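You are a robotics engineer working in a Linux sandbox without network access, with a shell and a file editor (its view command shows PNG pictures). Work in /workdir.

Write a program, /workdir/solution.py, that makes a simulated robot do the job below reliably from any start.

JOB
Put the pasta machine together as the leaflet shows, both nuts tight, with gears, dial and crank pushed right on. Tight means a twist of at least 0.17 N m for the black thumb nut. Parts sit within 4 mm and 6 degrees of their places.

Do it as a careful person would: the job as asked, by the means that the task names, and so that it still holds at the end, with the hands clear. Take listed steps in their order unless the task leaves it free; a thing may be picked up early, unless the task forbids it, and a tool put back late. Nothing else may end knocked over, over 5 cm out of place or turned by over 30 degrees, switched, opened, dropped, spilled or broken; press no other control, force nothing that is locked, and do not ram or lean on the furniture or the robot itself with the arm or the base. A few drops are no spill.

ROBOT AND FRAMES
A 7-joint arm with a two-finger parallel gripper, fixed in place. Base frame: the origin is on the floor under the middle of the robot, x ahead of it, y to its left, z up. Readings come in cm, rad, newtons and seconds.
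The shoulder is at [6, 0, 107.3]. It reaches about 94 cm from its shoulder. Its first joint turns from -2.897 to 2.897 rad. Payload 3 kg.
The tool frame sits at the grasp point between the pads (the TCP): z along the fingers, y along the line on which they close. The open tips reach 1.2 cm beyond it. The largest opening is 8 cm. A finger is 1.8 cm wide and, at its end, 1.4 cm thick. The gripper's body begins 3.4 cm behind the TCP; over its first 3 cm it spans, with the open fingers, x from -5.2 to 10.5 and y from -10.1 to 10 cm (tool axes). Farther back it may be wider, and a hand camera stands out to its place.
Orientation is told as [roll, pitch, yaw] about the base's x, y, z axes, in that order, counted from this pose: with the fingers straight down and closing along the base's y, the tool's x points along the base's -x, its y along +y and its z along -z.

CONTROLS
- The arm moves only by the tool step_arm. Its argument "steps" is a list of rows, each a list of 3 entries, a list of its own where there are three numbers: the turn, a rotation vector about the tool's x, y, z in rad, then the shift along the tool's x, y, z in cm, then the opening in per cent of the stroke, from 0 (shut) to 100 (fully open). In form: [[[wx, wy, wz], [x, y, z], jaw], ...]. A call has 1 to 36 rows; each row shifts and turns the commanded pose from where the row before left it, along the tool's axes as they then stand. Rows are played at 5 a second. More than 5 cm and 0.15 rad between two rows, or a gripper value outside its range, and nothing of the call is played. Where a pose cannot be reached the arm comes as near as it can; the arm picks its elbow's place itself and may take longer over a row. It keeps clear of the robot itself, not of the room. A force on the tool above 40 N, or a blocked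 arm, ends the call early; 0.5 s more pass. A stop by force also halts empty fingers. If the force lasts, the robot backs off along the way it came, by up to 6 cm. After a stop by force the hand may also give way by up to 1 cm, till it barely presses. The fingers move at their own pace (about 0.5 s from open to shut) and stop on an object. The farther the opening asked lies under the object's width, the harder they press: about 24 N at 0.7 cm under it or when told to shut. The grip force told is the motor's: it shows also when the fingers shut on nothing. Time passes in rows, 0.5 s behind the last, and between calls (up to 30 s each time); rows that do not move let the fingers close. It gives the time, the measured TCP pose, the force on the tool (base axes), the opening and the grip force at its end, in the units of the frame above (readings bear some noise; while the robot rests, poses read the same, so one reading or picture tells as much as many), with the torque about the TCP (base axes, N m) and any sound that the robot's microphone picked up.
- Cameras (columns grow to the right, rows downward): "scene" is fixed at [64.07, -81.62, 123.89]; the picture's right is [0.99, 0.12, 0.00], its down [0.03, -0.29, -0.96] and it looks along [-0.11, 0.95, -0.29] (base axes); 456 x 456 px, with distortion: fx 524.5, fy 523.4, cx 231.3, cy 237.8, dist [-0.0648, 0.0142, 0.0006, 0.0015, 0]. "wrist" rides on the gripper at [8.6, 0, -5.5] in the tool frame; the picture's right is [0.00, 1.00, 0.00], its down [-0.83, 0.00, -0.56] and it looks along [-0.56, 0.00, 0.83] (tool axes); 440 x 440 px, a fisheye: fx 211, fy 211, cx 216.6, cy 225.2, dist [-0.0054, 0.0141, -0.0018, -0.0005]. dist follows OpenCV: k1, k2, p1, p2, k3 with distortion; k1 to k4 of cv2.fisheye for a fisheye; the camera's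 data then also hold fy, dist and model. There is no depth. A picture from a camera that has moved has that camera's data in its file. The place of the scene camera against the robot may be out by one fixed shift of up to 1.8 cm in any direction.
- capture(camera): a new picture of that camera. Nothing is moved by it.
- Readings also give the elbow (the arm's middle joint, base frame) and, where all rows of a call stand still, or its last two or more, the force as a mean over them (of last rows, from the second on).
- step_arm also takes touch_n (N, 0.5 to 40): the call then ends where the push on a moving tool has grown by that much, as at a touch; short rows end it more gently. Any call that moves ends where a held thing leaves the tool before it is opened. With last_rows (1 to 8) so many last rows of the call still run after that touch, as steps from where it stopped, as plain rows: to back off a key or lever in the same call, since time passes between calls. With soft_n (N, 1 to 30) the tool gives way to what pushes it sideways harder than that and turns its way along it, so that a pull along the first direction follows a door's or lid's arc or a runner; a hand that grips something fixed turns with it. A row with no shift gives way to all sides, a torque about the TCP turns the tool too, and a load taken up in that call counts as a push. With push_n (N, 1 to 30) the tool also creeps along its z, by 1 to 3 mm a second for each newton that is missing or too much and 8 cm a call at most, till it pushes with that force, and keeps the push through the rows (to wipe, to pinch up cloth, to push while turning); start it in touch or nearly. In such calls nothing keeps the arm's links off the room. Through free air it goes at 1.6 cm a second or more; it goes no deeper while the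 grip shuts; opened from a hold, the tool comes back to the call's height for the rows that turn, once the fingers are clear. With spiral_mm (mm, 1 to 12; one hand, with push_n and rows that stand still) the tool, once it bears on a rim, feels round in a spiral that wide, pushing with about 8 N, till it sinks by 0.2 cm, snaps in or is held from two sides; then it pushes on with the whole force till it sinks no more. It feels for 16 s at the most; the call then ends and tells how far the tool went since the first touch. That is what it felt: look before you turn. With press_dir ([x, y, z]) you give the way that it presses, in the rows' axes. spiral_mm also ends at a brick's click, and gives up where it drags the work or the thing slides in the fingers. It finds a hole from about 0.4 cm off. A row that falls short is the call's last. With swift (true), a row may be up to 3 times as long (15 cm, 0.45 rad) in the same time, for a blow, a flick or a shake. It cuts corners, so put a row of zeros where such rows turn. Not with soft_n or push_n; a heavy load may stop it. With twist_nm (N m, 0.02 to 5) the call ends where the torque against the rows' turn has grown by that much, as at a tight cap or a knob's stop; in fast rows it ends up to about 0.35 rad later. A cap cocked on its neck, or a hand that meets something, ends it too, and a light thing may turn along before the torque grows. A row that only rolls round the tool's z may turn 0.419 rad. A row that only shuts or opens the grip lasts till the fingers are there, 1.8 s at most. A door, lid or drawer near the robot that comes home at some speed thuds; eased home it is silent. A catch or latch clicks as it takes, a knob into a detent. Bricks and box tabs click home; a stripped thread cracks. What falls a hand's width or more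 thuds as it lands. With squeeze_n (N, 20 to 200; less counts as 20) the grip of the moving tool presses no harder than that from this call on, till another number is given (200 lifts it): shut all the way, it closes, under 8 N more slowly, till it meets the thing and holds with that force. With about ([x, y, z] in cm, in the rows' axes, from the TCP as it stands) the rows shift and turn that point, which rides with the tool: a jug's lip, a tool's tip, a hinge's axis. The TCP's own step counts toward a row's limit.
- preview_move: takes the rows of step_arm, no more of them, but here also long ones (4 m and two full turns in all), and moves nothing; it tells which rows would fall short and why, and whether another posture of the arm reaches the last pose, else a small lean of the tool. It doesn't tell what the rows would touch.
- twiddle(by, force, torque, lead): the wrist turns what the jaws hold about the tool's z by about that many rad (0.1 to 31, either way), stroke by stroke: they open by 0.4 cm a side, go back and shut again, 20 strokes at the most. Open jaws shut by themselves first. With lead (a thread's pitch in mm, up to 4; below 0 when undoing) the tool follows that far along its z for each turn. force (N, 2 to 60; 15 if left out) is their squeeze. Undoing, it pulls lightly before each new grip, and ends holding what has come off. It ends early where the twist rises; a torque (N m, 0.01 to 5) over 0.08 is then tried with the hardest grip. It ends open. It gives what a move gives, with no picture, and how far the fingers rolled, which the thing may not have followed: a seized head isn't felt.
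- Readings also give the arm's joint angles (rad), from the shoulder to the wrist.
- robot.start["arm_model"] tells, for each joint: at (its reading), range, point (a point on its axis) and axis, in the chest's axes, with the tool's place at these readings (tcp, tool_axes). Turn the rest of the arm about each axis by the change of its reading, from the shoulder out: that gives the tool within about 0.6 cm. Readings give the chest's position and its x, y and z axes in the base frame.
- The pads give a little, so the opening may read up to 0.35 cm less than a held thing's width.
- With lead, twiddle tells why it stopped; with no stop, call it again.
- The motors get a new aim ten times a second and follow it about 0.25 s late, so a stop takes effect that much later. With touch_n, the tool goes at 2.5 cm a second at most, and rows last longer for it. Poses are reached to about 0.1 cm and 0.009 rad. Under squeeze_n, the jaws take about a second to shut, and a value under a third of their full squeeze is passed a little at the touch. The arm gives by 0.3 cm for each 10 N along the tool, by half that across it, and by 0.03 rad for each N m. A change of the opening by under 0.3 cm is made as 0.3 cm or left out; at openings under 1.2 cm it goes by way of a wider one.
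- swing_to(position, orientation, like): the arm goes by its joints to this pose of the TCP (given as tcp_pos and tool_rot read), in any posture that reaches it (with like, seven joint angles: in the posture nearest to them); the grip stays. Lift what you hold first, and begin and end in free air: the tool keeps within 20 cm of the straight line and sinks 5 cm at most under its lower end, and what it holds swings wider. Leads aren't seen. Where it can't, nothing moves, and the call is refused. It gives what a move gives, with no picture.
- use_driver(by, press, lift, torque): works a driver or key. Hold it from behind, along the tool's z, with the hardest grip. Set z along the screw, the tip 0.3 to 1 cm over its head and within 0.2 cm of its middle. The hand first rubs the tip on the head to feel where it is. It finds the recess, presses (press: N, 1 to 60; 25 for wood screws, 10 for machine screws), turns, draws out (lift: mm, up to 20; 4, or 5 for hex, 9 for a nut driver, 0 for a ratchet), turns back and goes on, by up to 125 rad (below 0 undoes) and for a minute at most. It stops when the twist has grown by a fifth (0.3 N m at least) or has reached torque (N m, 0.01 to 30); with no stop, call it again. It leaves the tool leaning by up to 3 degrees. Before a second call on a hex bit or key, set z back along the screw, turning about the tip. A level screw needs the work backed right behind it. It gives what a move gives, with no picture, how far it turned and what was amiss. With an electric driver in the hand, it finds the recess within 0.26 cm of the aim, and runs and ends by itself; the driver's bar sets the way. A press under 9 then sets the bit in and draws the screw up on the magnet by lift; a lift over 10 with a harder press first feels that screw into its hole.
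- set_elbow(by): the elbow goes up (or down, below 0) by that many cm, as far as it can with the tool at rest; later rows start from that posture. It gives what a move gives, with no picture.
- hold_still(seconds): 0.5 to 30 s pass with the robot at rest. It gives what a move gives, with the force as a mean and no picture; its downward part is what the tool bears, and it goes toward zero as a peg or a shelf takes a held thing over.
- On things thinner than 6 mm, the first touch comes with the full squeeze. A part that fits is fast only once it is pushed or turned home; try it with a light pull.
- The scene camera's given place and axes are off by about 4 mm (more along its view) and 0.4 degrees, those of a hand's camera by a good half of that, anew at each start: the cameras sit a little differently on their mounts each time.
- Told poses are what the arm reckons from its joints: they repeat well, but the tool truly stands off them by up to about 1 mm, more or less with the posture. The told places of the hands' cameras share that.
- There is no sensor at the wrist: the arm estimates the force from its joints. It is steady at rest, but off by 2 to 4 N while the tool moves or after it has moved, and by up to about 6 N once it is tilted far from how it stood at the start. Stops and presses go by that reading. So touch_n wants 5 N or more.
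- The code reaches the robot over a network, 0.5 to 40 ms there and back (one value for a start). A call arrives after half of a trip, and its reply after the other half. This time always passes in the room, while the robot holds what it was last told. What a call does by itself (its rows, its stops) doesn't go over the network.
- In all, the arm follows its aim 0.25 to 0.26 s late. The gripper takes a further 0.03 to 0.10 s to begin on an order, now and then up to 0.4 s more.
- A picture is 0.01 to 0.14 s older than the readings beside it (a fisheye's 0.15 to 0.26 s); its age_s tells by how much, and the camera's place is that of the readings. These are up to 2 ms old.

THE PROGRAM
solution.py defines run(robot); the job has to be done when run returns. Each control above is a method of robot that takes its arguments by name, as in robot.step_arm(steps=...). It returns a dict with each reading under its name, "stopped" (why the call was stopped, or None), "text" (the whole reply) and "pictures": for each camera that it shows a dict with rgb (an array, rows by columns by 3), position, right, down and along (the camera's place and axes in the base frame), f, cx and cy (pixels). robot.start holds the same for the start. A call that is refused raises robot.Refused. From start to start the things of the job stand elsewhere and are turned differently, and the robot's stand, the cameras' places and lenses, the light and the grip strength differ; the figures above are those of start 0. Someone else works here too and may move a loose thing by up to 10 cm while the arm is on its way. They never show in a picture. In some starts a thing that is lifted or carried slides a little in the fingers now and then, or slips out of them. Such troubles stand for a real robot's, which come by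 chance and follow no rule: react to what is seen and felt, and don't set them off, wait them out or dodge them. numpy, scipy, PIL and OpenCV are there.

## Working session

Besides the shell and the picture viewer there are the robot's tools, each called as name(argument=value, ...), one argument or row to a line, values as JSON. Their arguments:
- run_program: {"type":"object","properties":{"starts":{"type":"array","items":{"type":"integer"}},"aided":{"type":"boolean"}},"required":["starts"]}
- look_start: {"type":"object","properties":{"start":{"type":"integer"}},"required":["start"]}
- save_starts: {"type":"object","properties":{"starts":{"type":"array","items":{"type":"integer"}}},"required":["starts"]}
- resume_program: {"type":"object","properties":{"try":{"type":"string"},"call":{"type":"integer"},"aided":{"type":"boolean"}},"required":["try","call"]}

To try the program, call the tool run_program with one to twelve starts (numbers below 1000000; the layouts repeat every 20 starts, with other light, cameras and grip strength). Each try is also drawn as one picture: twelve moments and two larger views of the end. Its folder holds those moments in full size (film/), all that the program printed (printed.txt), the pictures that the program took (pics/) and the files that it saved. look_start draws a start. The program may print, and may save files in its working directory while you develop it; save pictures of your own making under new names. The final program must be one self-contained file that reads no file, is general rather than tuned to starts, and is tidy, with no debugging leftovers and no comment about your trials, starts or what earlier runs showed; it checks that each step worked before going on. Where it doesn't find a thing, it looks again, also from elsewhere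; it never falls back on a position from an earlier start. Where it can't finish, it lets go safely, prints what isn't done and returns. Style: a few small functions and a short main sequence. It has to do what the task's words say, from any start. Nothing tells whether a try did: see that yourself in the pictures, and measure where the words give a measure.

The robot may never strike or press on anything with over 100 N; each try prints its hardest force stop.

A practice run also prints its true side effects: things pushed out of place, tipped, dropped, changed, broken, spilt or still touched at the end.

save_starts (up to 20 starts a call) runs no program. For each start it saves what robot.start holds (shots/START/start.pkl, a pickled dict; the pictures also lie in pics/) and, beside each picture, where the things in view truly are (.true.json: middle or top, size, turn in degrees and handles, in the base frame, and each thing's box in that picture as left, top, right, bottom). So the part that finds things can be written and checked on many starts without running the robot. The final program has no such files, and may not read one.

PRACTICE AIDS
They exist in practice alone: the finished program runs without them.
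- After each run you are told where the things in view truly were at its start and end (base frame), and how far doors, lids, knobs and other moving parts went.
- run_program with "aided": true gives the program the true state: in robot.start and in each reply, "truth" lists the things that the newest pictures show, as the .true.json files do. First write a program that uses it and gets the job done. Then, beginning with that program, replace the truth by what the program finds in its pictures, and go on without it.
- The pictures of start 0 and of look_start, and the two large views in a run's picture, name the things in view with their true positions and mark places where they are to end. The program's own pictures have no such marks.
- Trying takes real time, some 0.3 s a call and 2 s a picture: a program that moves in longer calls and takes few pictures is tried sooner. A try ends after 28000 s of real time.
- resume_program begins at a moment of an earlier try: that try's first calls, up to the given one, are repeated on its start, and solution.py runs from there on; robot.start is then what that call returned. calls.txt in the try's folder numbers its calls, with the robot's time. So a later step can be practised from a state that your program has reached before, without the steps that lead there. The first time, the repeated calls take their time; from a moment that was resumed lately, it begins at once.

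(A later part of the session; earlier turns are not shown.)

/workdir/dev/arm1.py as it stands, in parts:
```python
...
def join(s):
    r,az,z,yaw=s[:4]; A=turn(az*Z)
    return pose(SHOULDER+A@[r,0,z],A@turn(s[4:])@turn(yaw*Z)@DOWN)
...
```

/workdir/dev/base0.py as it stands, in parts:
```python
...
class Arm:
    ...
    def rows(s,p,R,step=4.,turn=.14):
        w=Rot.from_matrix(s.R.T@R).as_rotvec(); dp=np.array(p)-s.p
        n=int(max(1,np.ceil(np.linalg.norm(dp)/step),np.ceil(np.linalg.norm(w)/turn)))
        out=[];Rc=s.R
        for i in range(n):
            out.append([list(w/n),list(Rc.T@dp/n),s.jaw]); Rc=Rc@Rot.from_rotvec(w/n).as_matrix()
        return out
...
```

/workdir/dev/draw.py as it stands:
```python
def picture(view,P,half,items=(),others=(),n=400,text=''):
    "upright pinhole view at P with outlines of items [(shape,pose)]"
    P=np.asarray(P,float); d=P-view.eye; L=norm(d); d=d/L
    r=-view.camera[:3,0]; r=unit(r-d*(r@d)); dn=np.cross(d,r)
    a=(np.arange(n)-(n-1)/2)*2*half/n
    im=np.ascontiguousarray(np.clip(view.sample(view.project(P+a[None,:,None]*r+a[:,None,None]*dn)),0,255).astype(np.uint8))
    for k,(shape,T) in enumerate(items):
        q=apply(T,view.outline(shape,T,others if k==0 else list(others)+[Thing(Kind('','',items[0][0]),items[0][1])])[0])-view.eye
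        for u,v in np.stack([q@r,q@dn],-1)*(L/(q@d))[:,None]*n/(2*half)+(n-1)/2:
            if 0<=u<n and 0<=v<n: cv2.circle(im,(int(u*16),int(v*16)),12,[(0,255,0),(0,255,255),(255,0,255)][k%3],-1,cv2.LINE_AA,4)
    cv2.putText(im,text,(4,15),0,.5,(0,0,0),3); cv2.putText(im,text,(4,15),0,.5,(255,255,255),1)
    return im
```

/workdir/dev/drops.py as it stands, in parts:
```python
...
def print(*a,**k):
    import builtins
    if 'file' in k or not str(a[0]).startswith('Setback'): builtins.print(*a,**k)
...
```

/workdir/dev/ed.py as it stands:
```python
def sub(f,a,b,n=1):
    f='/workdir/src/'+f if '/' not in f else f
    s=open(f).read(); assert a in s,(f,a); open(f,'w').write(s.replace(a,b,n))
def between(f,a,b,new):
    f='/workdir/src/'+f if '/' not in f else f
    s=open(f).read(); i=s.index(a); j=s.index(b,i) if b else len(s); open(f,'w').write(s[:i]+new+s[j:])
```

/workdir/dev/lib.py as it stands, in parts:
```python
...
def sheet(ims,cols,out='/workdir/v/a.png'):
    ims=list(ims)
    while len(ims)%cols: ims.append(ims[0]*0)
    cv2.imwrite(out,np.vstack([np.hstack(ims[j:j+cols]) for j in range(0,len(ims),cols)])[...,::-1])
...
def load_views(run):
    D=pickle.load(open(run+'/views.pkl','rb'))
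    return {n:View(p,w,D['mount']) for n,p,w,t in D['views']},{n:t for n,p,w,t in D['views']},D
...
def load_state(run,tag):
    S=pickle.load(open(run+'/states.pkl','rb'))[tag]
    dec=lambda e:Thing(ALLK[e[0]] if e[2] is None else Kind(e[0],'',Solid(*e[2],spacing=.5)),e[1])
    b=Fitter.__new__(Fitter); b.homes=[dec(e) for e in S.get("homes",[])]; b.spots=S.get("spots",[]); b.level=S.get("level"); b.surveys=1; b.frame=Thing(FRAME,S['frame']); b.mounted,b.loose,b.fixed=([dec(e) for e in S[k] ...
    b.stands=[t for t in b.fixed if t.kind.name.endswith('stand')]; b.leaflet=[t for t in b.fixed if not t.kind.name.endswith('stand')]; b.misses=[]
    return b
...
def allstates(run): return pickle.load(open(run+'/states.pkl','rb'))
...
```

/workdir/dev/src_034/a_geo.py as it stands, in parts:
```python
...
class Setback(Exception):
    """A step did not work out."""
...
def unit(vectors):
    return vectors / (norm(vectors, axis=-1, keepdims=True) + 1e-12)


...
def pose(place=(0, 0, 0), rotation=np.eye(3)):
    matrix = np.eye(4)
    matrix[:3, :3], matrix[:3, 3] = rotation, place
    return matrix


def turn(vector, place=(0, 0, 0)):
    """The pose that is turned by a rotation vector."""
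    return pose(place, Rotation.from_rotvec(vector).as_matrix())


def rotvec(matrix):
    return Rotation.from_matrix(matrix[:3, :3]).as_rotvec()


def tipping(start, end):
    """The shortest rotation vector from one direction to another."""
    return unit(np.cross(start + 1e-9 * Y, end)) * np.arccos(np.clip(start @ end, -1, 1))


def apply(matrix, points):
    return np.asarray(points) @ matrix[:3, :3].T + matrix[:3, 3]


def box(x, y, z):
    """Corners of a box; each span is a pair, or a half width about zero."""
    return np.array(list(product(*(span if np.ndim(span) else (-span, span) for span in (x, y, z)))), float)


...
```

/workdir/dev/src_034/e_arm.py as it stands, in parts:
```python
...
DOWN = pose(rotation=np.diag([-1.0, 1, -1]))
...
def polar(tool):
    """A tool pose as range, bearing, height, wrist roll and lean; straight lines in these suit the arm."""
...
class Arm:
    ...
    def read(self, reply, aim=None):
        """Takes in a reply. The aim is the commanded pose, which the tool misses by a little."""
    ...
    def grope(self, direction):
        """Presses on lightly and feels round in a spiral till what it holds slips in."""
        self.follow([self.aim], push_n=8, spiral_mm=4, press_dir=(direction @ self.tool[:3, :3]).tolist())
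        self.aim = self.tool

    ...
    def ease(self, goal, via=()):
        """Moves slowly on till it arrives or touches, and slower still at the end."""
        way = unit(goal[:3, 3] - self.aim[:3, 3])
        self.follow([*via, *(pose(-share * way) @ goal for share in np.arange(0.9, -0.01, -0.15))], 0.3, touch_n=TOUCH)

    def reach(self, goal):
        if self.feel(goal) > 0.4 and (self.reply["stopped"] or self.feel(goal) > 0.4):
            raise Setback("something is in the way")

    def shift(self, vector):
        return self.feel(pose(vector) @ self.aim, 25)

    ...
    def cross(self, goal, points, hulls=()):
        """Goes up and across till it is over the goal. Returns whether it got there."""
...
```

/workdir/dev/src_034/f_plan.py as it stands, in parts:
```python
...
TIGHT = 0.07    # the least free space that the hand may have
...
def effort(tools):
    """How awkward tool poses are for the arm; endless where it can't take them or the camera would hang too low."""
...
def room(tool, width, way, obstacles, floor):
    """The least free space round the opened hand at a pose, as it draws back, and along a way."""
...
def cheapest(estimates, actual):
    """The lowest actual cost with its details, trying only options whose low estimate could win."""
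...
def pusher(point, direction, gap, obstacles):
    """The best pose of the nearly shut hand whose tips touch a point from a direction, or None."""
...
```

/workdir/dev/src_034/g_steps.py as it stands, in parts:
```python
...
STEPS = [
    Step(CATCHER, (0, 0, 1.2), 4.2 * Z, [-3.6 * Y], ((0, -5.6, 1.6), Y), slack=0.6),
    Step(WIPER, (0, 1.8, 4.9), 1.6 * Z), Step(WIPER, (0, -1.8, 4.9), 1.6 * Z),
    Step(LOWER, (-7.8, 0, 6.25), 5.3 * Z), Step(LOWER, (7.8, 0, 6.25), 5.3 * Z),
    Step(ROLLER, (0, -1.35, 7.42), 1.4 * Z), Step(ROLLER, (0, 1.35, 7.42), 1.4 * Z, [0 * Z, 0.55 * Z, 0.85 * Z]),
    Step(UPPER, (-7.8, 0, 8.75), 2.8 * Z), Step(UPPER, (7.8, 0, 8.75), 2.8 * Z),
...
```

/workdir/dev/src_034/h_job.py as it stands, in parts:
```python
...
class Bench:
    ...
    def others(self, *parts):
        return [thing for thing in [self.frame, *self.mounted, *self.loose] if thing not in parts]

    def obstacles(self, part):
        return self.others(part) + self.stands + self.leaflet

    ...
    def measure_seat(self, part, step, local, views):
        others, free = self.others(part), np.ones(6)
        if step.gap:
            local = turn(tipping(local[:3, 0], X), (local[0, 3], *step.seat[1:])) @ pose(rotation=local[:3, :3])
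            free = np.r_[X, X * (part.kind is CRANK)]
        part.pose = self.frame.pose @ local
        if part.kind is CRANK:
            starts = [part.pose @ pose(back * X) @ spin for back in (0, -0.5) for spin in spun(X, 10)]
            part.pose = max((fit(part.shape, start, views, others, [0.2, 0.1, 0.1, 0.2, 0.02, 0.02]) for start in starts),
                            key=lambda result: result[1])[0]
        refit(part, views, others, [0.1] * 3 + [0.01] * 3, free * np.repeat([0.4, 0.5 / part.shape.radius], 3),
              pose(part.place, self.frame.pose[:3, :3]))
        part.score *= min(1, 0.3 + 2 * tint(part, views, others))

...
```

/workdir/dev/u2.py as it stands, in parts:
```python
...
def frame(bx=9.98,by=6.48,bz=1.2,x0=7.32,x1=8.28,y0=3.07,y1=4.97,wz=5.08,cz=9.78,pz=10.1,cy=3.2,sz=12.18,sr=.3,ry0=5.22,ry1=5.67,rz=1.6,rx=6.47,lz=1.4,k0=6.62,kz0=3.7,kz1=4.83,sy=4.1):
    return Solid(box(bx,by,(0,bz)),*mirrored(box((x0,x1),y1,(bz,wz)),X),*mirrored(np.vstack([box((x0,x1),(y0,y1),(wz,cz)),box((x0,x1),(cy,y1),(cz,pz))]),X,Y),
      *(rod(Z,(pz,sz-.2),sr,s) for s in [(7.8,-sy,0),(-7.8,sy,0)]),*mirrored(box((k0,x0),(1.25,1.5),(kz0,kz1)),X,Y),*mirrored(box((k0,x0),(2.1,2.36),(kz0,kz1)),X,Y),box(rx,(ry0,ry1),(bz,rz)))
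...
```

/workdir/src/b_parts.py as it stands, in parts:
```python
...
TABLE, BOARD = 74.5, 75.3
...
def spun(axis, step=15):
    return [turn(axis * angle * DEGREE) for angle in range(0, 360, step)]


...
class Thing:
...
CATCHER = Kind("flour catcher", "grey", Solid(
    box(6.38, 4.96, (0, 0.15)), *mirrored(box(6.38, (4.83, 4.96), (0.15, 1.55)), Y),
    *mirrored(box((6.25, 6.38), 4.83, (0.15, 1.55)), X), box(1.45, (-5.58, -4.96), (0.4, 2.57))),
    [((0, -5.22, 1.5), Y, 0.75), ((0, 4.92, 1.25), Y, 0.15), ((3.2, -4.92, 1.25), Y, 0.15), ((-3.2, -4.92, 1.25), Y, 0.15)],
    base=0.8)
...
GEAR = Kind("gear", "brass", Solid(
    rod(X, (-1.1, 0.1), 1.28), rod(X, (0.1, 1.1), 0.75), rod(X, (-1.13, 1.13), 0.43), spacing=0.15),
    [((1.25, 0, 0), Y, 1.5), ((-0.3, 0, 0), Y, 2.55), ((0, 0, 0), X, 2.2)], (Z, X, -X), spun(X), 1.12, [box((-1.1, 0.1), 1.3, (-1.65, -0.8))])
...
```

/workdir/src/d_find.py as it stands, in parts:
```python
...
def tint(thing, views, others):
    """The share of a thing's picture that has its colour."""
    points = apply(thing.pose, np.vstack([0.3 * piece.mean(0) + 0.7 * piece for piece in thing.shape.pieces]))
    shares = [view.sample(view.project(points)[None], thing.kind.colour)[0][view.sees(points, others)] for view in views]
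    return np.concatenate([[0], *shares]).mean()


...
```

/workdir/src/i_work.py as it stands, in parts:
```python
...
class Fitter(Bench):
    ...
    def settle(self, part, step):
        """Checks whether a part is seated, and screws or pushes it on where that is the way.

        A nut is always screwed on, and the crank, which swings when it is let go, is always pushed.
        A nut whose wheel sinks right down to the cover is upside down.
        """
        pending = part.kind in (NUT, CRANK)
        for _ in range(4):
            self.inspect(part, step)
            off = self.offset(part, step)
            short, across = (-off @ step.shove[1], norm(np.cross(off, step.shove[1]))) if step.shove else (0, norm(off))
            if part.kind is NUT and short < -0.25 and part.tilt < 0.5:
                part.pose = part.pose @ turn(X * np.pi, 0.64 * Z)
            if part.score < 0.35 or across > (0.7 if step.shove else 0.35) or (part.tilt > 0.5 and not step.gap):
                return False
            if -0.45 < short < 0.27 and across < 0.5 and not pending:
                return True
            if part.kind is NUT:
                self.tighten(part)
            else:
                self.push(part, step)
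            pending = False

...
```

```bash
cd /workdir; sed -n '/^STEP 0/,$p' runs/034_start314/log.txt | cut -c1-330 | head -60; cat > dev/t47.py <<'EOF'
exec(open('/workdir/dev/lib.py').read())
b=load_state('runs/034_start314',0); step=STEPS[0]; part=[t for t in b.loose if t.kind is CATCHER][0]
print(b.frame.place,np.degrees(rotvec(b.frame.pose)))
point, direction = apply(b.frame.pose, np.add(step.seat, step.shove[0])), b.frame.pose[:3, :3] @ step.shove[1]
tool = pusher(point, direction, 0, [thing for thing in b.obstacles(part) if thing.kind is not part.kind])
start=pose(-(3.6+1.2)*direction)@tool
print(tool,polar(tool),polar(start@pose(-3*Z)),effort(tool),effort(start),effort(start@pose(-3*Z)),[effort(pose(h*Z)@start@pose(-3*Z)) for h in (5,10,15,20)])
EOF
python3 dev/t47.py
```

```text
STEP 0 flour catcher real 1036 cpu 146
 plan flour catcher w 0.15 tcp in part [ 3.2  -4.92  1.55] picktilt 0 room 0.54 lean [-0.  0.] cam [1. 0.] end [-0.  -3.6  1.2]
   41 t135 21  [59.86 -1.89 91.66] F [-1.2 -0.6 -0.6] w 8.0 0.0  q [-0.59  0.23  0.55  2.25 -0.19  0.7   0.01]
   43 t137 11  [68.48 13.   91.42] F [ 0.8 -1.2 -1.3] w 8.0 0.2  q [-0.27  0.52  0.52  1.85 -0.33  0.86  0.32]
 locate flour catcher [63.78  5.49 75.29] sc 0.81 tilt 0.0
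 plan flour catcher w 0.15 tcp in part [ 3.2  -4.92  1.85] picktilt 0 room 0.75 lean [-0.  0.] cam [1. 0.] end [-0.  -3.6  1.2]
   45 t147 20  [58.78  2.28 90.8 ] F [ 1.3 -1.  -1.1] w 1.66 0.1  q [-0.84  0.29  0.87  2.29 -0.36  0.69 -1.27]
   46 t152 12 8 [58.78  2.28 81.09] F [-0.4  1.2 -1.8] w 1.66 0.1  q [-0.65  0.52  0.64  2.26 -0.63  0.54 -1.09]
   48 t154 5 8 [58.85  2.29 78.36] F [ 1.   0.4 -1.4] w 1.66 0.1  q [-0.59  0.59  0.58  2.22 -0.68  0.53 -1.05]
   49 t155 4 8 [58.87  2.37 77.19] F [0.9 0.5 0.6] w 1.66 0.0  q [-0.57  0.62  0.55  2.21 -0.7   0.51 -1.03]
   50 t157 5  [58.92  2.32 77.21] F [ 0.4 -0.6 -0.7] w 0.26 33.3  q [-0.58  0.62  0.56  2.21 -0.7   0.51 -1.04]
   51 t159 6 25 [58.89  2.33 80.21] F [-0.1 -0.2 -1.7] w 0.26 32.8  q [-0.63  0.55  0.62  2.24 -0.63  0.55 -1.09]
   52 t164 22  [35.08 -2.14 91.5 ] F [ 0.3  0.6 -3.4] w 0.26 32.8  q [-0.64 -0.63  0.74  3.01  0.64  0.73 -1.9 ]
   53 t168 10 8 [35.02 -2.17 83.99] F [ 0.3 -0.3 -2.7] w 0.26 33.5  q [-0.74 -0.22  0.86  3.03  0.61  0.3  -1.87]
 track flour catcher [ 0.07 -3.7   7.56] [0.1 0.3 0.4] hold [-3.17 -4.87  2.06] frame [44.1  -0.5  74.47] sc 0.64 0.81
   55 t170 5 8 [35.15 -2.05 81.89] F [-0.6 -0.7 -1.5] w 0.26 33.0  q [-0.88 -0.08  0.93  3.03  0.41  0.17 -1.74]
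 track flour catcher [-0.07 -3.61  5.44] [0.1 0.3 0.4] hold [-3.18 -4.86  2.06] frame [44.11 -0.49 74.47] sc 0.65 0.78
   57 t172 3 8 [35.13 -2.06 81.89] F [-0.8  0.  -0.5] w 0.26 32.6  q [-0.88 -0.08  0.94  3.03  0.41  0.17 -1.73]
   58 t177 21 8 [35.15 -2.05 77.62] F [ 0.3  0.4 -0.1] w 0.26 32.8 stopped in row 19: the force on the tool changed by as much as was ask q [-2.16 -0.31  2.43  2.86  1.37  0.2  -2.44]
 lacking -0.04
 lacking -0.04
   59 t178 5  [35.15 -2.05 77.62] F [-0.1  0.3 -0.1] w 0.91 0.0  q [-2.16 -0.31  2.43  2.86  1.37  0.2  -2.44]
   60 t181 7 8 [35.18 -2.05 81.61] F [ 0.4 -1.2 -1. ] w 0.91 0.1  q [-1.34 -0.13  1.49  3.    0.72  0.19 -1.94]
   61 t184 11  [47.91 -2.94 95.8 ] F [-0.7  0.7 -1.4] w 8.0 0.2  q [-1.2  -0.48  1.16  2.59  0.6   0.85 -1.89]
   62 t187 swing_to [47.86 -2.84 95.87] [47.9  -2.88 95.9 ] None q [ 0.04 -0.21 -0.11  2.63 -0.03  0.72 -1.43]
   63 t190 16  [40.71  0.04 91.78] F [ 0.8 -0.4 -2. ] w 8.0 0.0  q [-0.13 -0.33  0.16  2.88  0.08  0.59  0.13]
   65 t193 10  [ 50.94 -10.07  91.47] F [ 0.5  0.2 -2.5] w 8.0 0.0  q [-0.26  0.01  0.04  2.52 -0.01  0.62 -0.03]
 INSPECT flour catcher off [-0.03 -3.53  0.39] [-0.   0.1 -0.4] sc 0.68 0.87 [44.03 -0.48 74.47] 
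   67 t199 24  [34.54  1.09 92.47] F [-0.6 -1.4 -1.2] w 0.0 24.9  q [ 0.89 -0.84 -0.87  3.03 -1.18  1.06 -0.13] out of reach, approached as far as the arm can: row 20 (row 20: the arm would meet the robot's body; short by 1.1 cm and 0.07 rad)
   68 t201 9  [47.92  1.61 95.73] F [ 0.8 -1.  -1.3] w 0.0 25.8  q [ 1.31 -0.67 -1.29  2.57 -0.81  0.97 -0.49]
   69 t204 swing_to [47.94  1.68 95.93] [47.96  1.72 95.9 ] None q [ 0.05 -0.21 -0.01  2.63 -0.    0.72 -1.08]
   70 t207 14  [34.52  2.1  92.3 ] F [ 0.8 -1.5 -1.8] w 0.0 25.5  q [ 0.9  -0.82 -0.86  3.03 -1.15  1.02 -0.3 ] out of reach, approached as far as the arm can: row 11 (row 11: the arm would meet the robot's body; short by 1.5 cm and 0.035 rad)
 SETBACK the arm can't get there
   71 t209 5  [34.52  2.11 92.3 ] F [ 0.9 -1.3 -1.8] w 0.61 0.1  q [ 0.89 -0.82 -0.86  3.03 -1.15  1.02 -0.3 ]
   72 t212 6 8 [33.91  3.24 96.1 ] F [ 1.  -1.7 -1.8] w 0.61 0.0  q [ 0.9  -0.94 -0.72  3.02 -1.01  1.16 -0.35]
   73 t214 9  [47.7   4.82 95.92] F [ 1.8 -0.3 -0.9] w 8.0 0.0  q [ 1.35 -0.61 -1.25  2.58 -0.74  0.93 -0.64]
   74 t217 swing_to [47.69  4.96 95.91] [47.71  4.96 95.9 ] None q [ 0.12 -0.21  0.    2.62  0.    0.73 -1.19]
   75 t220 16  [40.57  0.08 91.81] F [-0.3 -0.3 -2.2] w 8.0 0.0  q [-0.12 -0.34  0.14  2.88  0.09  0.58  0.13]
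   77 t223 11  [ 50.85 -10.04  91.58] F [ 0.5  0.8 -0.8] w 8.0 0.1  q [-0.24  0.    0.02  2.52 -0.    0.61 -0.03]
 plan flour catcher w 0.75 tcp in part [-0.08 -5.22  1.79] picktilt 15 room 0.66 lean [-15.  -0.] cam [1. 0.] end [ 0.  -3.6  1.2]
   79 t226 10  [40.62  0.08 91.4 ] F [ 0.5 -1.  -0.4] w 8.0 0.1  q [-0.11 -0.32  0.13  2.88  0.07  0.58  0.14]
   81 t229 10  [ 50.88 -10.    91.44] F [ 0.5 -0.7 -1.6] w 8.0 0.0  q [-0.23  0.01  0.01  2.52 -0.    0.61 -0.03]
 INSPECT flour catcher off [-0.01 -3.48  0.36] [ 0.   0.3 -0.6] sc 0.67 0.85 [44.02 -0.51 74.48] 
   83 t234 24  [34.69  0.96 92.43] F [-0.1 -0.1 -2.3] w 0.0 21.6  q [ 0.87 -0.83 -0.86  3.03 -1.18  1.03 -0.12] out of reach, approached as far as the arm can: row 19 (row 19: the arm would meet the robot's body; short by 0.3 cm and 0.017 rad)
   84 t237 9  [47.94  1.48 95.82] F [ 0.2 -0.1 -1.8] w 0.0 21.1  q [ 1.3  -0.65 -1.28  2.57 -0.79  0.96 -0.49]
   85 t240 swing_to [47.99  1.5  95.86] [47.97  1.53 95.9 ] None q [ 0.04 -0.21 -0.    2.62  0.    0.72 -1.07]
   86 t242 14  [34.49  2.13 92.35] F [-1.2  0.   0.2] w 0.0 20.9  q [ 0.9  -0.82 -0.86  3.03 -1.16  1.02 -0.29] out of reach, approached as far as the arm can: row 11 (row 11: the arm would meet the robot's body; short by 1.5 cm and 0.035 rad)
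 SETBACK the arm can't get there
   87 t244 5  [34.49  2.14 92.35] F [-1.2 -0.1  0.2] w 0.61 0.1  q [ 0.9  -0.82 -0.86  3.03 -1.15  1.02 -0.29]
   88 t246 7 8 [33.91  3.23 96.14] F [ 0.2 -0.2 -2.1] w 0.61 0.1  q [ 0.9  -0.94 -0.72  3.01 -1.01  1.16 -0.34]
   89 t249 9  [47.68  4.83 95.94] F [0.8 0.2 0.5] w 7.97 0.1  q [ 1.35 -0.61 -1.25  2.58 -0.75  0.94 -0.62]
   90 t252 swing_to [47.68  4.99 95.9 ] [47.71  4.95 95.9 ] None q [ 0.13 -0.21 -0.01  2.63 -0.01  0.72 -1.17]
   91 t255 16  [40.56  0.02 91.82] F [ 1.4  0.6 -1.5] w 7.97 0.1  q [-0.11 -0.33  0.12  2.88  0.08  0.59  0.13]
   93 t258 10  [ 50.83 -10.08  91.42] F [-0.1  0.5 -0.1] w 7.97 0.1  q [-0.23  0.01  0.    2.52  0.01  0.61 -0.04]
 plan flour catcher w 0.75 tcp in part [-0.08 -5.22  1.79] picktilt 15 room 0.64 lean [-15.  -0.] cam [1. 0.] end [-0.  -3.6  1.2]
   95 t261 10  [40.54  0.04 91.38] F [1.1 1.5 0. ] w 7.97 0.1  q [-0.1  -0.32  0.12  2.88  0.07  0.58  0.14]
   97 t264 10  [ 50.87 -10.05  91.39] F [ 1.6  0.  -2. ] w 7.97 0.0  q [-0.22  0.01 -0.    2.52  0.01  0.61 -0.04]
 INSPECT flour catcher off [ 0.01 -3.46  0.34] [ 0.1  0.3 -0.5] sc 0.67 0.85 [44.04 -0.5  74.48] 
   99 t269 24  [34.64  1.03 92.43] F [ 1.3 -0.3 -1.9] w 0.0 25.8  q [ 0.87 -0.84 -0.87  3.03 -1.18  1.04 -0.13] out of reach, approached as far as the arm can: row 20 (row 20: the arm would meet the robot's body; short by 1.1 cm and 0.07 rad)
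   100 t272 9  [47.89  1.57 95.8 ] F [ 0.6  0.8 -2. ] w 0.0 26.0  q [ 1.3  -0.65 -1.28  2.57 -0.79  0.96 -0.49]
[44.049 -0.48  74.473] [   0.08     0.03  -100.675]
[[-0.254 -0.948  0.193 36.735]
 [-0.924  0.179 -0.337  0.261]
 [ 0.285 -0.264 -0.921 77.894]
 [ 0.     0.     0.     1.   ]] [ 30.736   0.008 -29.406   1.335  -0.348  -0.195  -0.   ] [ 25.53    0.085 -26.643   1.259  -0.362  -0.168  -0.   ] 0.6168730667566625 inf inf [array(inf), array(inf), array(inf), array(inf)]
```

```bash
cd /workdir; grep -h "INSPECT flour" runs/034*/log.txt | cut -c1-75 | head -24; cat > /tmp/e2.py <<'EOF'
exec(open('/workdir/dev/ed.py').read())
between('f_plan.py','def pusher(',None,'''def fingertips(point, direction, gap):
    """Yields poses of the nearly shut hand whose tips touch a point from a direction."""
    tips = box(0.9, gap / 2 + 1.4, [1.2])
    slant, side = tipping(-Z, direction), unit(np.cross(direction, Z + 0.01 * X))
    level = turn(Z * np.arctan2(side[1], side[0]))
    for share, sway, roll in product((0.17, 0.33, 0.5, 0.67) + (0, -0.17) * (not gap), (0, -0.3, 0.3), spun(Z, 90)):
        tool = turn(slant * share) @ turn(np.cross(side, Z) * sway) @ level @ roll @ DOWN
        corners = apply(tool, tips)
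        leading = corners[corners @ direction > (corners @ direction).max() - 0.01].mean(0)
        yield pose(point - leading + 0.4 * (tool[:3, 2] - direction * (tool[:3, 2] @ direction))) @ tool


def plan_push(point, direction, travel, gap, obstacles):
    """The best hand pose at the end of a push, and how much of a long push to leave for another; or None."""
    options = list(product(fingertips(point, direction, gap), (0, travel / 2)[:1 + (travel > 2.5)]))
    starts = np.array([pose(-(travel + 1.2) * direction) @ tool for tool, _ in options])
    ends = np.array([pose(-rest * direction) @ tool for tool, rest in options])
    efforts = np.maximum(effort(starts), effort(ends)) + [0.2 * rest for _, rest in options]

    def actual(number):
        free = room(ends[number], gap - 0.6, -2 * direction, obstacles, TABLE)
        return efforts[number] + (0.05 / free if free > TIGHT else np.inf), options[number]

    choice = cheapest(efforts, actual)
    return choice[1] if choice[0] < np.inf else None


''')
between('i_work.py','        tool = pusher(','    def tighten','''        travel = (apply(self.frame.pose, step.seat) - part.place) @ direction
        obstacles = [thing for thing in self.obstacles(part) if thing.kind is not part.kind]
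        if not (choice := plan_push(point, direction, travel, gap, obstacles)):
            raise Setback(f"there is no room to push the {part.kind.name}")
        tool, rest = choice
        start = pose(-(travel + 1.2) * direction) @ tool
        arm.opening = gap
        arm.travel(start @ pose(-3 * Z))
        arm.reach(start)
        arm.ease(pose(((0.4 if gap else 0.05) - rest) * direction) @ tool)
        if gap and (tool - arm.tool)[:3, 3] @ direction > 0.5 + rest:
            arm.grope(direction)
        part.pose = pose(direction * min(travel, travel + (arm.tool - tool)[:3, 3] @ direction)) @ part.pose
        arm.shift(-1.5 * direction)

''')
EOF
python3 /tmp/e2.py; cat > dev/t47.py <<'EOF'
exec(open('/workdir/dev/lib.py').read())
for run in sorted(glob.glob('runs/034*')):
  S=allstates(run); out=[]
  for tag,travel in ((0,3.6),(0,1.8),(13,1.5),(14,1.5),(15,1.5),(16,1.5)):
    if tag not in S: continue
    b=load_state(run,tag); step=STEPS[tag]; part=[t for t in b.loose if t.kind is step.kind][0]
    point, direction = apply(b.frame.pose, np.add(step.seat, step.shove[0])), b.frame.pose[:3, :3] @ step.shove[1]
    r = plan_push(point, direction,travel, step.gap, [thing for thing in b.obstacles(part) if thing.kind is not part.kind])
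    if not r: out.append('NONE'); continue
    L=inv(b.frame.pose)@r[0]; out.append('%s c%s r%.1f e%.2f'%(np.degrees(np.arcsin(-L[:2,2])).round().astype(int),L[:2,0].round().astype(int),r[1],effort(pose(-(travel+1.2)*direction)@r[0])))
  print(run[-3:],' | '.join(out))
EOF
python3 dev/t47.py
```

```text
 INSPECT flour catcher off [ 0.06 -3.52  0.22] [ 0.4 -0.4 -0. ] sc 0.67 0.8
 INSPECT flour catcher off [ 0.   -0.04  0.15] [-0.2 -0.2 -0.1] sc 0.70 0.9
 INSPECT flour catcher off [-0.08 -3.56 -0.24] [0.4 0.4 0.2] sc 0.75 0.84 [
 INSPECT flour catcher off [-0.08 -0.04 -0.09] [0.2 0.7 0.2] sc 0.74 0.86 [
 INSPECT flour catcher off [-0.03 -3.54  0.12] [ 0.2  0.3 -0. ] sc 0.72 0.8
 INSPECT flour catcher off [-0.07 -0.02 -0.05] [-0.1  0.8  0.2] sc 0.69 0.8
 INSPECT flour catcher off [-0.16 -3.66 -0.12] [0.2 0.7 0.2] sc 0.84 0.80 [
 INSPECT flour catcher off [ 0.17 -0.11  0.02] [-0.1  0.7  0.3] sc 0.62 0.7
 INSPECT flour catcher off [-0.11 -3.63  0.63] [ 0.3  0.8 -0.4] sc 0.74 0.8
 INSPECT flour catcher off [-0.07 -0.14  0.  ] [0. 1. 0.] sc 0.65 0.87 [42.
 INSPECT flour catcher off [-0.11 -3.53  0.08] [0.3 0.5 0.1] sc 0.57 0.79 [
 INSPECT flour catcher off [-0.14 -0.04  0.07] [-0.   0.6  0.1] sc 0.62 0.7
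 INSPECT flour catcher off [-0.08 -3.52  0.43] [ 0.5  0.8 -0.3] sc 0.60 0.9
 INSPECT flour catcher off [-0.15 -0.18 -0.2 ] [0.4 0.8 0. ] sc 0.75 0.89 [
 INSPECT flour catcher off [-0.   -3.61 -0.04] [ 0.4  0.6 -0.1] sc 0.67 0.9
 INSPECT flour catcher off [ 0.16 -0.06 -0.05] [ 0.   0.6 -0.3] sc 0.74 0.9
 INSPECT flour catcher off [-0.03 -3.53  0.39] [-0.   0.1 -0.4] sc 0.68 0.8
 INSPECT flour catcher off [-0.01 -3.48  0.36] [ 0.   0.3 -0.6] sc 0.67 0.8
 INSPECT flour catcher off [ 0.01 -3.46  0.34] [ 0.1  0.3 -0.5] sc 0.67 0.8
 INSPECT flour catcher off [-0.   -3.46  0.33] [ 0.2  0.4 -0.6] sc 0.72 0.8
 INSPECT flour catcher off [-0.01 -3.46  0.33] [ 0.2  0.5 -0.7] sc 0.68 0.8
 INSPECT flour catcher off [ 0.02 -3.56  0.14] [-0.3 -3.6 -0.3] sc 0.67 0.8
 INSPECT flour catcher off [-0.04 -0.08 -0.1 ] [-0.4 -2.8 -0.8] sc 0.66 0.8
 INSPECT flour catcher off [-0.   -3.52  0.01] [ 0.7  0.4 -0.1] sc 0.61 0.8
303 [0 0] c[1 0] r0.0 e0.00 | [0 0] c[1 0] r0.0 e0.00 | [15  0] c[1 0] r0.0 e0.07 | [15  0] c[1 0] r0.0 e0.07 | [-15   0] c[1 0] r0.0 e0.07 | [-15   0] c[1 0] r0.0 e0.07
304 [0 0] c[1 0] r0.0 e0.00 | [0 0] c[1 0] r0.0 e0.00 | [15  0] c[1 0] r0.0 e0.07 | [15  0] c[1 0] r0.0 e0.07 | [-15   0] c[1 0] r0.0 e0.07 | [-15   0] c[1 0] r0.0 e0.07
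305 [0 0] c[1 0] r0.0 e0.00 | [0 0] c[1 0] r0.0 e0.00 | [15  0] c[1 0] r0.0 e0.07 | [15  0] c[1 0] r0.0 e0.07 | [-15   0] c[1 0] r0.0 e0.07 | [-15   0] c[1 0] r0.0 e0.07
308 [0 0] c[-1  0] r0.0 e0.00 | [0 0] c[-1  0] r0.0 e0.00 | [15  0] c[1 0] r0.0 e0.07 | [15  0] c[1 0] r0.0 e0.07 | [-15   0] c[1 0] r0.0 e0.07 | [-15   0] c[1 0] r0.0 e0.07
309 [0 0] c[1 0] r0.0 e0.00 | [0 0] c[1 0] r0.0 e0.00 | [15  0] c[1 0] r0.0 e0.07 | [15  0] c[1 0] r0.0 e0.07 | [-15   0] c[1 0] r0.0 e0.07 | [-15   0] c[1 0] r0.0 e0.07
310 [0 0] c[1 0] r0.0 e0.00 | [0 0] c[1 0] r0.0 e0.00
311 [0 0] c[1 0] r0.0 e0.09 | [0 0] c[1 0] r0.0 e0.03 | [15  0] c[1 0] r0.0 e0.07 | [15  0] c[1 0] r0.0 e0.07 | [-15   0] c[1 0] r0.0 e0.07 | [-15   0] c[1 0] r0.0 e0.07
313 [0 0] c[1 0] r0.0 e0.00 | [0 0] c[1 0] r0.0 e0.00
314 [-17   0] c[1 0] r0.0 e0.45 | [-17   0] c[1 0] r0.0 e0.32
315 [0 0] c[1 0] r0.0 e0.00 | [0 0] c[1 0] r0.0 e0.00 | [15  0] c[1 0] r0.0 e0.07 | [15  0] c[1 0] r0.0 e0.07 | [-15   0] c[1 0] r0.0 e0.07 | [-15   0] c[1 0] r0.0 e0.07
318 [0 0] c[-1  0] r0.0 e0.00 | [0 0] c[-1  0] r0.0 e0.00 | [15  0] c[1 0] r0.0 e0.07 | [15  0] c[1 0] r0.0 e0.07 | [-15   0] c[1 0] r0.0 e0.07 | [-15   0] c[1 0] r0.0 e0.07
319 [0 0] c[1 0] r0.0 e0.00 | [0 0] c[1 0] r0.0 e0.00 | [15  0] c[1 0] r0.0 e0.07 | [15  0] c[1 0] r0.0 e0.07 | [-15   0] c[1 0] r0.0 e0.07 | [-15   0] c[1 0] r0.0 e0.07
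```

```bash
cd /workdir; cat > /tmp/e2.py <<'EOF'
exec(open('/workdir/dev/ed.py').read())
sub('h_job.py','''        others, free = self.others(part), np.ones(6)
''','''        others, free = self.others(part), np.r_[X + Y, Z] if part.kind is CATCHER else np.ones(6)
''')
EOF
python3 /tmp/e2.py; cat dev/t37.py; time python3 dev/t37.py
```

```text
# seat hypothesis on full and empty seats
exec(open('/workdir/dev/lib.py').read())
import collections
R=collections.defaultdict(list)
for run in sorted(glob.glob('runs/029*')+glob.glob('runs/03[0-3]*')):
    try: S=allstates(run); V,T,D=load_views(run)
    except Exception: continue
    log=open(run+'/log.txt').read(); ns=sorted(V)
    for i in range(1,17):
        if i not in S or i+1 not in S and i<16 or 'FAILED' in log.split('\nSTEP %d '%(i+1))[0]: continue
        step=STEPS[i]; out=[]
        for j,hi in ((i+1,S[i+1]['call'] if i+1 in S else 1e9),(i,S[i]['call'])):
            if j not in S: j=i
            b=load_state(run,i); b.frame.pose=S[j]['frame']
            for m,e in zip(b.mounted,S[j]['mounted']): m.pose=e[1]
            views=[V[n] for n in ns if n<=hi][-2:]; p=Thing(step.kind,pose())
            b.loose=[]; b.measure_seat(p,step,pose(step.seat),views); out.append((p.score,norm(b.offset(p,step))))
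        R[i].append(out)
for i,v in R.items():
    v=np.array(v); print(i,STEPS[i].kind.name,'full',np.sort(v[:,0,0]).round(2)[:4],'off',np.sort(v[:,0,1]).round(2)[-3:],'| empty',np.sort(v[:,1,0]*(v[:,1,1]<.35)).round(2)[-4:],len(v))
1 wiper full [0.65 0.74 0.76 0.77] off [0.17 0.2  0.23] | empty [0.14 0.14 0.14 0.15] 16
2 wiper full [0.73 0.74 0.74 0.79] off [0.09 0.09 0.11] | empty [0.12 0.12 0.12 0.17] 13
3 lower bearing full [0.75 0.8  0.83 0.83] off [0.08 0.08 0.09] | empty [0.11 0.11 0.12 0.12] 13
4 lower bearing full [0.57 0.76 0.77 0.82] off [0.08 0.08 0.09] | empty [0.  0.  0.  0.1] 12
5 roller full [0.44 0.59 0.6  0.61] off [0.09 0.1  0.14] | empty [0.24 0.25 0.3  0.41] 12
6 roller full [0.6  0.61 0.63 0.65] off [0.08 0.09 0.17] | empty [0.21 0.24 0.27 0.28] 11
7 upper bearing full [0.76 0.85 0.86 0.88] off [0.07 0.09 0.13] | empty [0.19 0.19 0.22 0.29] 11
8 upper bearing full [0.86 0.87 0.87 0.88] off [0.06 0.06 0.1 ] | empty [0.19 0.25 0.28 0.29] 10
9 cover full [0.77 0.8  0.8  0.8 ] off [0.09 0.11 0.11] | empty [0. 0. 0. 0.] 10
10 thumb nut full [0.77 0.77 0.8  0.81] off [0.07 0.08 0.1 ] | empty [0.35 0.35 0.38 0.4 ] 10
11 thumb nut full [0.7  0.77 0.81 0.81] off [0.09 0.09 0.09] | empty [0.32 0.37 0.45 0.46] 8
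12 hopper full [0.64 0.66 0.68 0.77] off [0.09 0.09 0.14] | empty [0.   0.   0.19 0.2 ] 8
13 gear full [0.6  0.63 0.64 0.65] off [0.13 0.15 0.21] | empty [0.05 0.07 0.08 0.09] 7
14 gear full [0.44 0.54 0.64 0.66] off [0.13 0.14 0.23] | empty [0.1  0.13 0.15 0.17] 7
15 dial full [0.66 0.73 0.77 0.77] off [0.12 0.13 0.16] | empty [0. 0. 0. 0.] 6
16 crank full [0.65 0.72 0.73 0.85] off [0.18 0.18 0.34] | empty [0.22 0.23 0.27 0.34] 6
real	2m32.030s
user	2m19.017s
sys	0m3.541s
```

```bash
cd /workdir; grep -H "INSPECT gear" runs/034*/log.txt | sed 's/runs.034_start//; s/.log.txt: INSPECT//' | awk '{for(i=1;i<=NF;i++) if($i=="sc") printf "%s:%s ", $1,$(i+1)}'; cat > dev/t48.py <<'EOF'
exec(open('/workdir/dev/lib.py').read())
ims=[];rows=[]
for run in sorted(glob.glob('runs/034*')):
    S=allstates(run)
    if 15 not in S: continue
    V,T,D=load_views(run); ns=sorted(V)
    for i in (13,14):
        step=STEPS[i]; b=load_state(run,i); b.frame.pose=S[i+1]['frame']
        for m,e in zip(b.mounted,S[i+1]['mounted']): m.pose=e[1]
        views=[V[n] for n in ns if n<=S[i+1]['call']][-2:]; p=Thing(GEAR,pose()); b.loose=[]; b.measure_seat(p,step,pose(step.seat),views)
        rows.append((p.score,run[-3:],i,tint(p,views,b.others(p)),views,p,b))
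rows.sort(key=lambda r:r[0])
for r in rows: print('%.2f %s %d tint %.2f'%r[:4])
for s,r,i,t,views,p,b in rows[:3]:
    for v in views: ims.append(picture(v,p.place,3.5,[(p.shape,p.pose)],b.others(p),400,r))
sheet(ims[::2]+ims[1::2],3)
EOF
python3 dev/t48.py
```

```text
303:0.74 303:0.62 303:0.65 303:0.75 304:0.61 304:0.65 304:0.54 304:0.65 305:0.63 305:0.61 305:0.70 305:0.67 305:0.70 308:0.73 308:0.63 308:0.62 308:0.68 309:0.67 309:0.72 309:0.78 309:0.63 311:0.66 311:0.75 311:0.63 311:0.74 311:0.65 315:0.55 315:0.71 315:0.63 315:0.58 318:0.68 318:0.73 318:0.55 318:0.65 319:0.63 319:0.39 319:0.51 319:0.54 0.54 304 13 tint 0.76
0.55 319 14 tint 0.84
0.56 315 13 tint 0.80
0.56 308 14 tint 0.84
0.57 318 13 tint 0.81
0.60 319 13 tint 0.83
0.60 303 14 tint 0.74
0.63 305 13 tint 0.74
0.63 308 13 tint 0.80
0.63 304 14 tint 0.75
0.64 311 14 tint 0.83
0.67 309 13 tint 0.76
0.68 305 14 tint 0.83
0.68 311 13 tint 0.75
0.70 303 13 tint 0.76
0.71 315 14 tint 0.80
0.73 309 14 tint 0.83
0.75 318 14 tint 0.87
```

View /workdir/v/a.png

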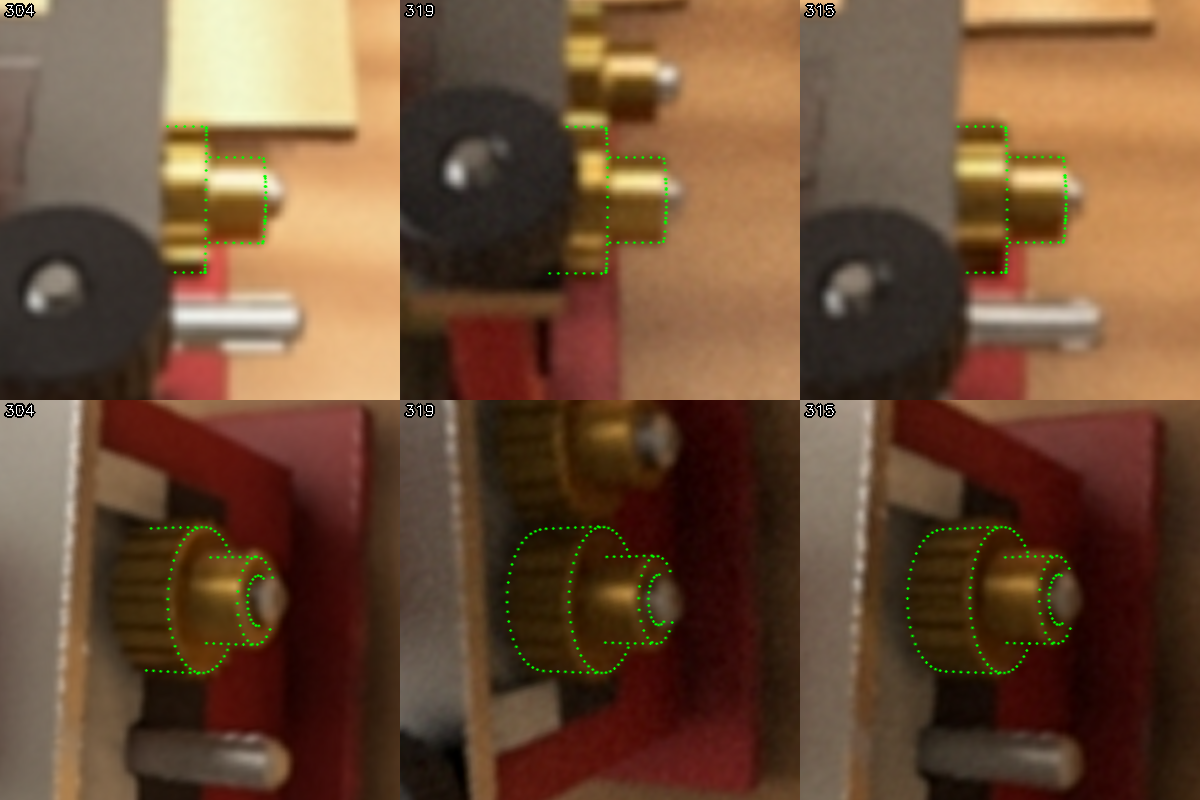

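```bash
cd /workdir; cat > /tmp/e2.py <<'EOF'
exec(open('/workdir/dev/ed.py').read())
sub('i_work.py','''            if part.score < 0.35 or across > (0.7 if step.shove else 0.35) or (part.tilt > 0.5 and not step.gap):
''','''            seen = part.score > (0.25 if part.kind is GEAR else 0.35)
            if not seen or across > (0.7 if step.shove else 0.35) or (part.tilt > 0.5 and not step.gap):
''')
EOF
python3 /tmp/e2.py; cat dev/drops.py dev/y1.py dev/drops.sh dev/resume.sh dev/build.sh; dev/drops.sh runs/034* | cut -c1-220
```

```text
import random
DROP=dict(rows=None,done=set(),step=None,p={})
_call=Spy.__getattr__
def _dropping(s,n):
    f=_call(s,n)
    if n!='step_arm': return f
    def call(**k):
        rows=k['steps']; left=DROP['rows']
        if left is None or rows[0][2]>1 or 'spiral_mm' in k:
            if left is not None and rows[0][2]>1: DROP['rows']=None
            return f(**k)
        if left>=len(rows): DROP['rows']-=len(rows); return f(**k)
        DROP['rows']=None; jaw=min(100,(s.width+1.6)/.08)
        tail=(rows[left:]+[[[0,0,0],[0,0,0],0]]*3)[:2]
        f(**{**k,'steps':(rows[:left]+[[a,b,jaw] for a,b,_ in tail])[:36]})
        f(steps=[[[0,0,0],[0,0,0],jaw]]*2)
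        d=f(steps=[[[0,0,0],[0,0,0],0]]*3); d=dict(d); d['stopped']='the held thing left the tool (TEST)'
        b=DROP['b']; log(' DROPPED',b.held.kind.name,'at',apply(inv(b.frame.pose),d['tcp_pos']))
        return d
    return call
Spy.__getattr__=_dropping
_jaws=Arm.jaws
def _arm_drop(self,opening):
    _jaws(self,opening); i=DROP['step']
    if opening==0 and i is not None and i not in DROP['done']:
        DROP['done'].add(i)
        if RND.random()<CHANCE.get(STEPS[i].kind,.5): DROP['rows']=RND.randint(3,40) if RND.random()<.8 else RND.randint(40,65)
Arm.jaws=_arm_drop
CHANCE={WIPER:.6,CATCHER:.6,LOWER:.3,UPPER:.3,ROLLER:.3,COVER:.5,HOPPER:.8,NUT:.4,GEAR:.6,DIAL:.8,CRANK:.8}
def run(robot):
    global RND
    RND=random.Random(int(robot.start['pictures']['wrist']['rgb'][::7,::7].sum()))
    b=DROP['b']=Fitter(Spy(robot)); first=0; failed=[]
    try:
        if 'RESUME' in globals(): first=RESUME[0]; restore(b,RESUME[1])
        else: assert b.attempt(b.find_frame) and b.attempt(b.survey)
        for i,step in list(enumerate(STEPS))[first:LASTSTEP+1]:
            DROP['step']=i
            checkpoint(b,i); log('STEP',i,step.kind.name,'real %.0f cpu %.0f'%(time.time()-T0,time.process_time()))
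            if not b.attempt(partial(b.install,step)):
                log(' FAILED',truth(b,step.kind.name)); failed.append(i); b.withdraw()
                if step.kind in (LOWER,ROLLER,UPPER,COVER): break
        b.withdraw(); log('DONE',failed); print('DONE',failed)
    except Exception: log(traceback.format_exc()[-600:]); print(traceback.format_exc()[-100:])
    dump(b)
LASTSTEP=16
def print(*a,**k):
    import builtins
    if 'file' in k or not str(a[0]).startswith('Setback'): builtins.print(*a,**k)
T0=time.time()
CHANCE.update({WIPER:.35,CATCHER:.4})
#!/bin/bash
# one line for each step with a drop or setback
for R in "$@"; do echo "== $R"; python3 - $R/log.txt <<'P'
import sys,re
steps=re.split(r'\nSTEP ',open(sys.argv[1]).read())
for s in steps:
    ev=[re.sub(r'; the comm.*|the |\s+(?=\])|(?<=\[)\s+','',l.strip()[8:])[:42] for l in s.split('\n') if l.startswith((' SETBACK',' DROPPED')) and 'TEST' not in l]
    if ev: print(' ',s.split(' real')[0][:18],'FAILED' if ' FAILED' in s else 'ok','|'.join(re.sub(' +',' ',e) for e in ev)[:260])
P
done
#!/bin/bash
# usage: resume.sh rundir tag extra... : builds with a restored state
cd /workdir; python3 - "$1" "$2" <<'P' > dev/_state.py
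import pickle,sys,base64
S=pickle.load(open(sys.argv[1]+'/states.pkl','rb'))[int(sys.argv[2])]
print("import base64\nRESUME=(%s,pickle.loads(base64.b64decode(%r)))"%(sys.argv[2],base64.b64encode(pickle.dumps(S))))
print('call',S['call'],file=sys.stderr)
P
shift 2; dev/build.sh dev/draw.py dev/hooks.py dev/_state.py "$@"
#!/bin/bash
# usage: build.sh [extra files...]
cd /workdir; cat src/[a-y]_*.py "$@" > solution.py; python3 -m py_compile solution.py
cd /tmp; python3 /workdir/dev/undef.py
== runs/034_start303
== runs/034_start304
== runs/034_start305
== runs/034_start308
  12 hopper ok hopper can't be gripped as it lies
== runs/034_start309
  4 lower bearing ok part has slipped out of fingers
== runs/034_start310
  3 lower bearing ok part has slipped out of fingers|part has slipped out of fingers
  10 thumb nut ok part has slipped out of fingers|thumb nut does not get tight|thumb nut does not get tight|thumb nut does not get tight|thumb nut does not get tight
== runs/034_start311
== runs/034_start313
  2 wiper ok part has slipped out of fingers|wiper can't be set on its edge|wiper can't be set on its edge|wiper can't be set on its edge|wiper can't be set on its edge
== runs/034_start314
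  0 flour catcher ok arm can't get there|arm can't get there|arm can't get there|arm can't get there|arm can't get there
== runs/034_start315
== runs/034_start318
  4 lower bearing ok part has slipped out of fingers
  13 gear ok part has slipped out of fingers|gear is not in fingers
== runs/034_start319
  8 upper bearing ok upper bearing has moved
```

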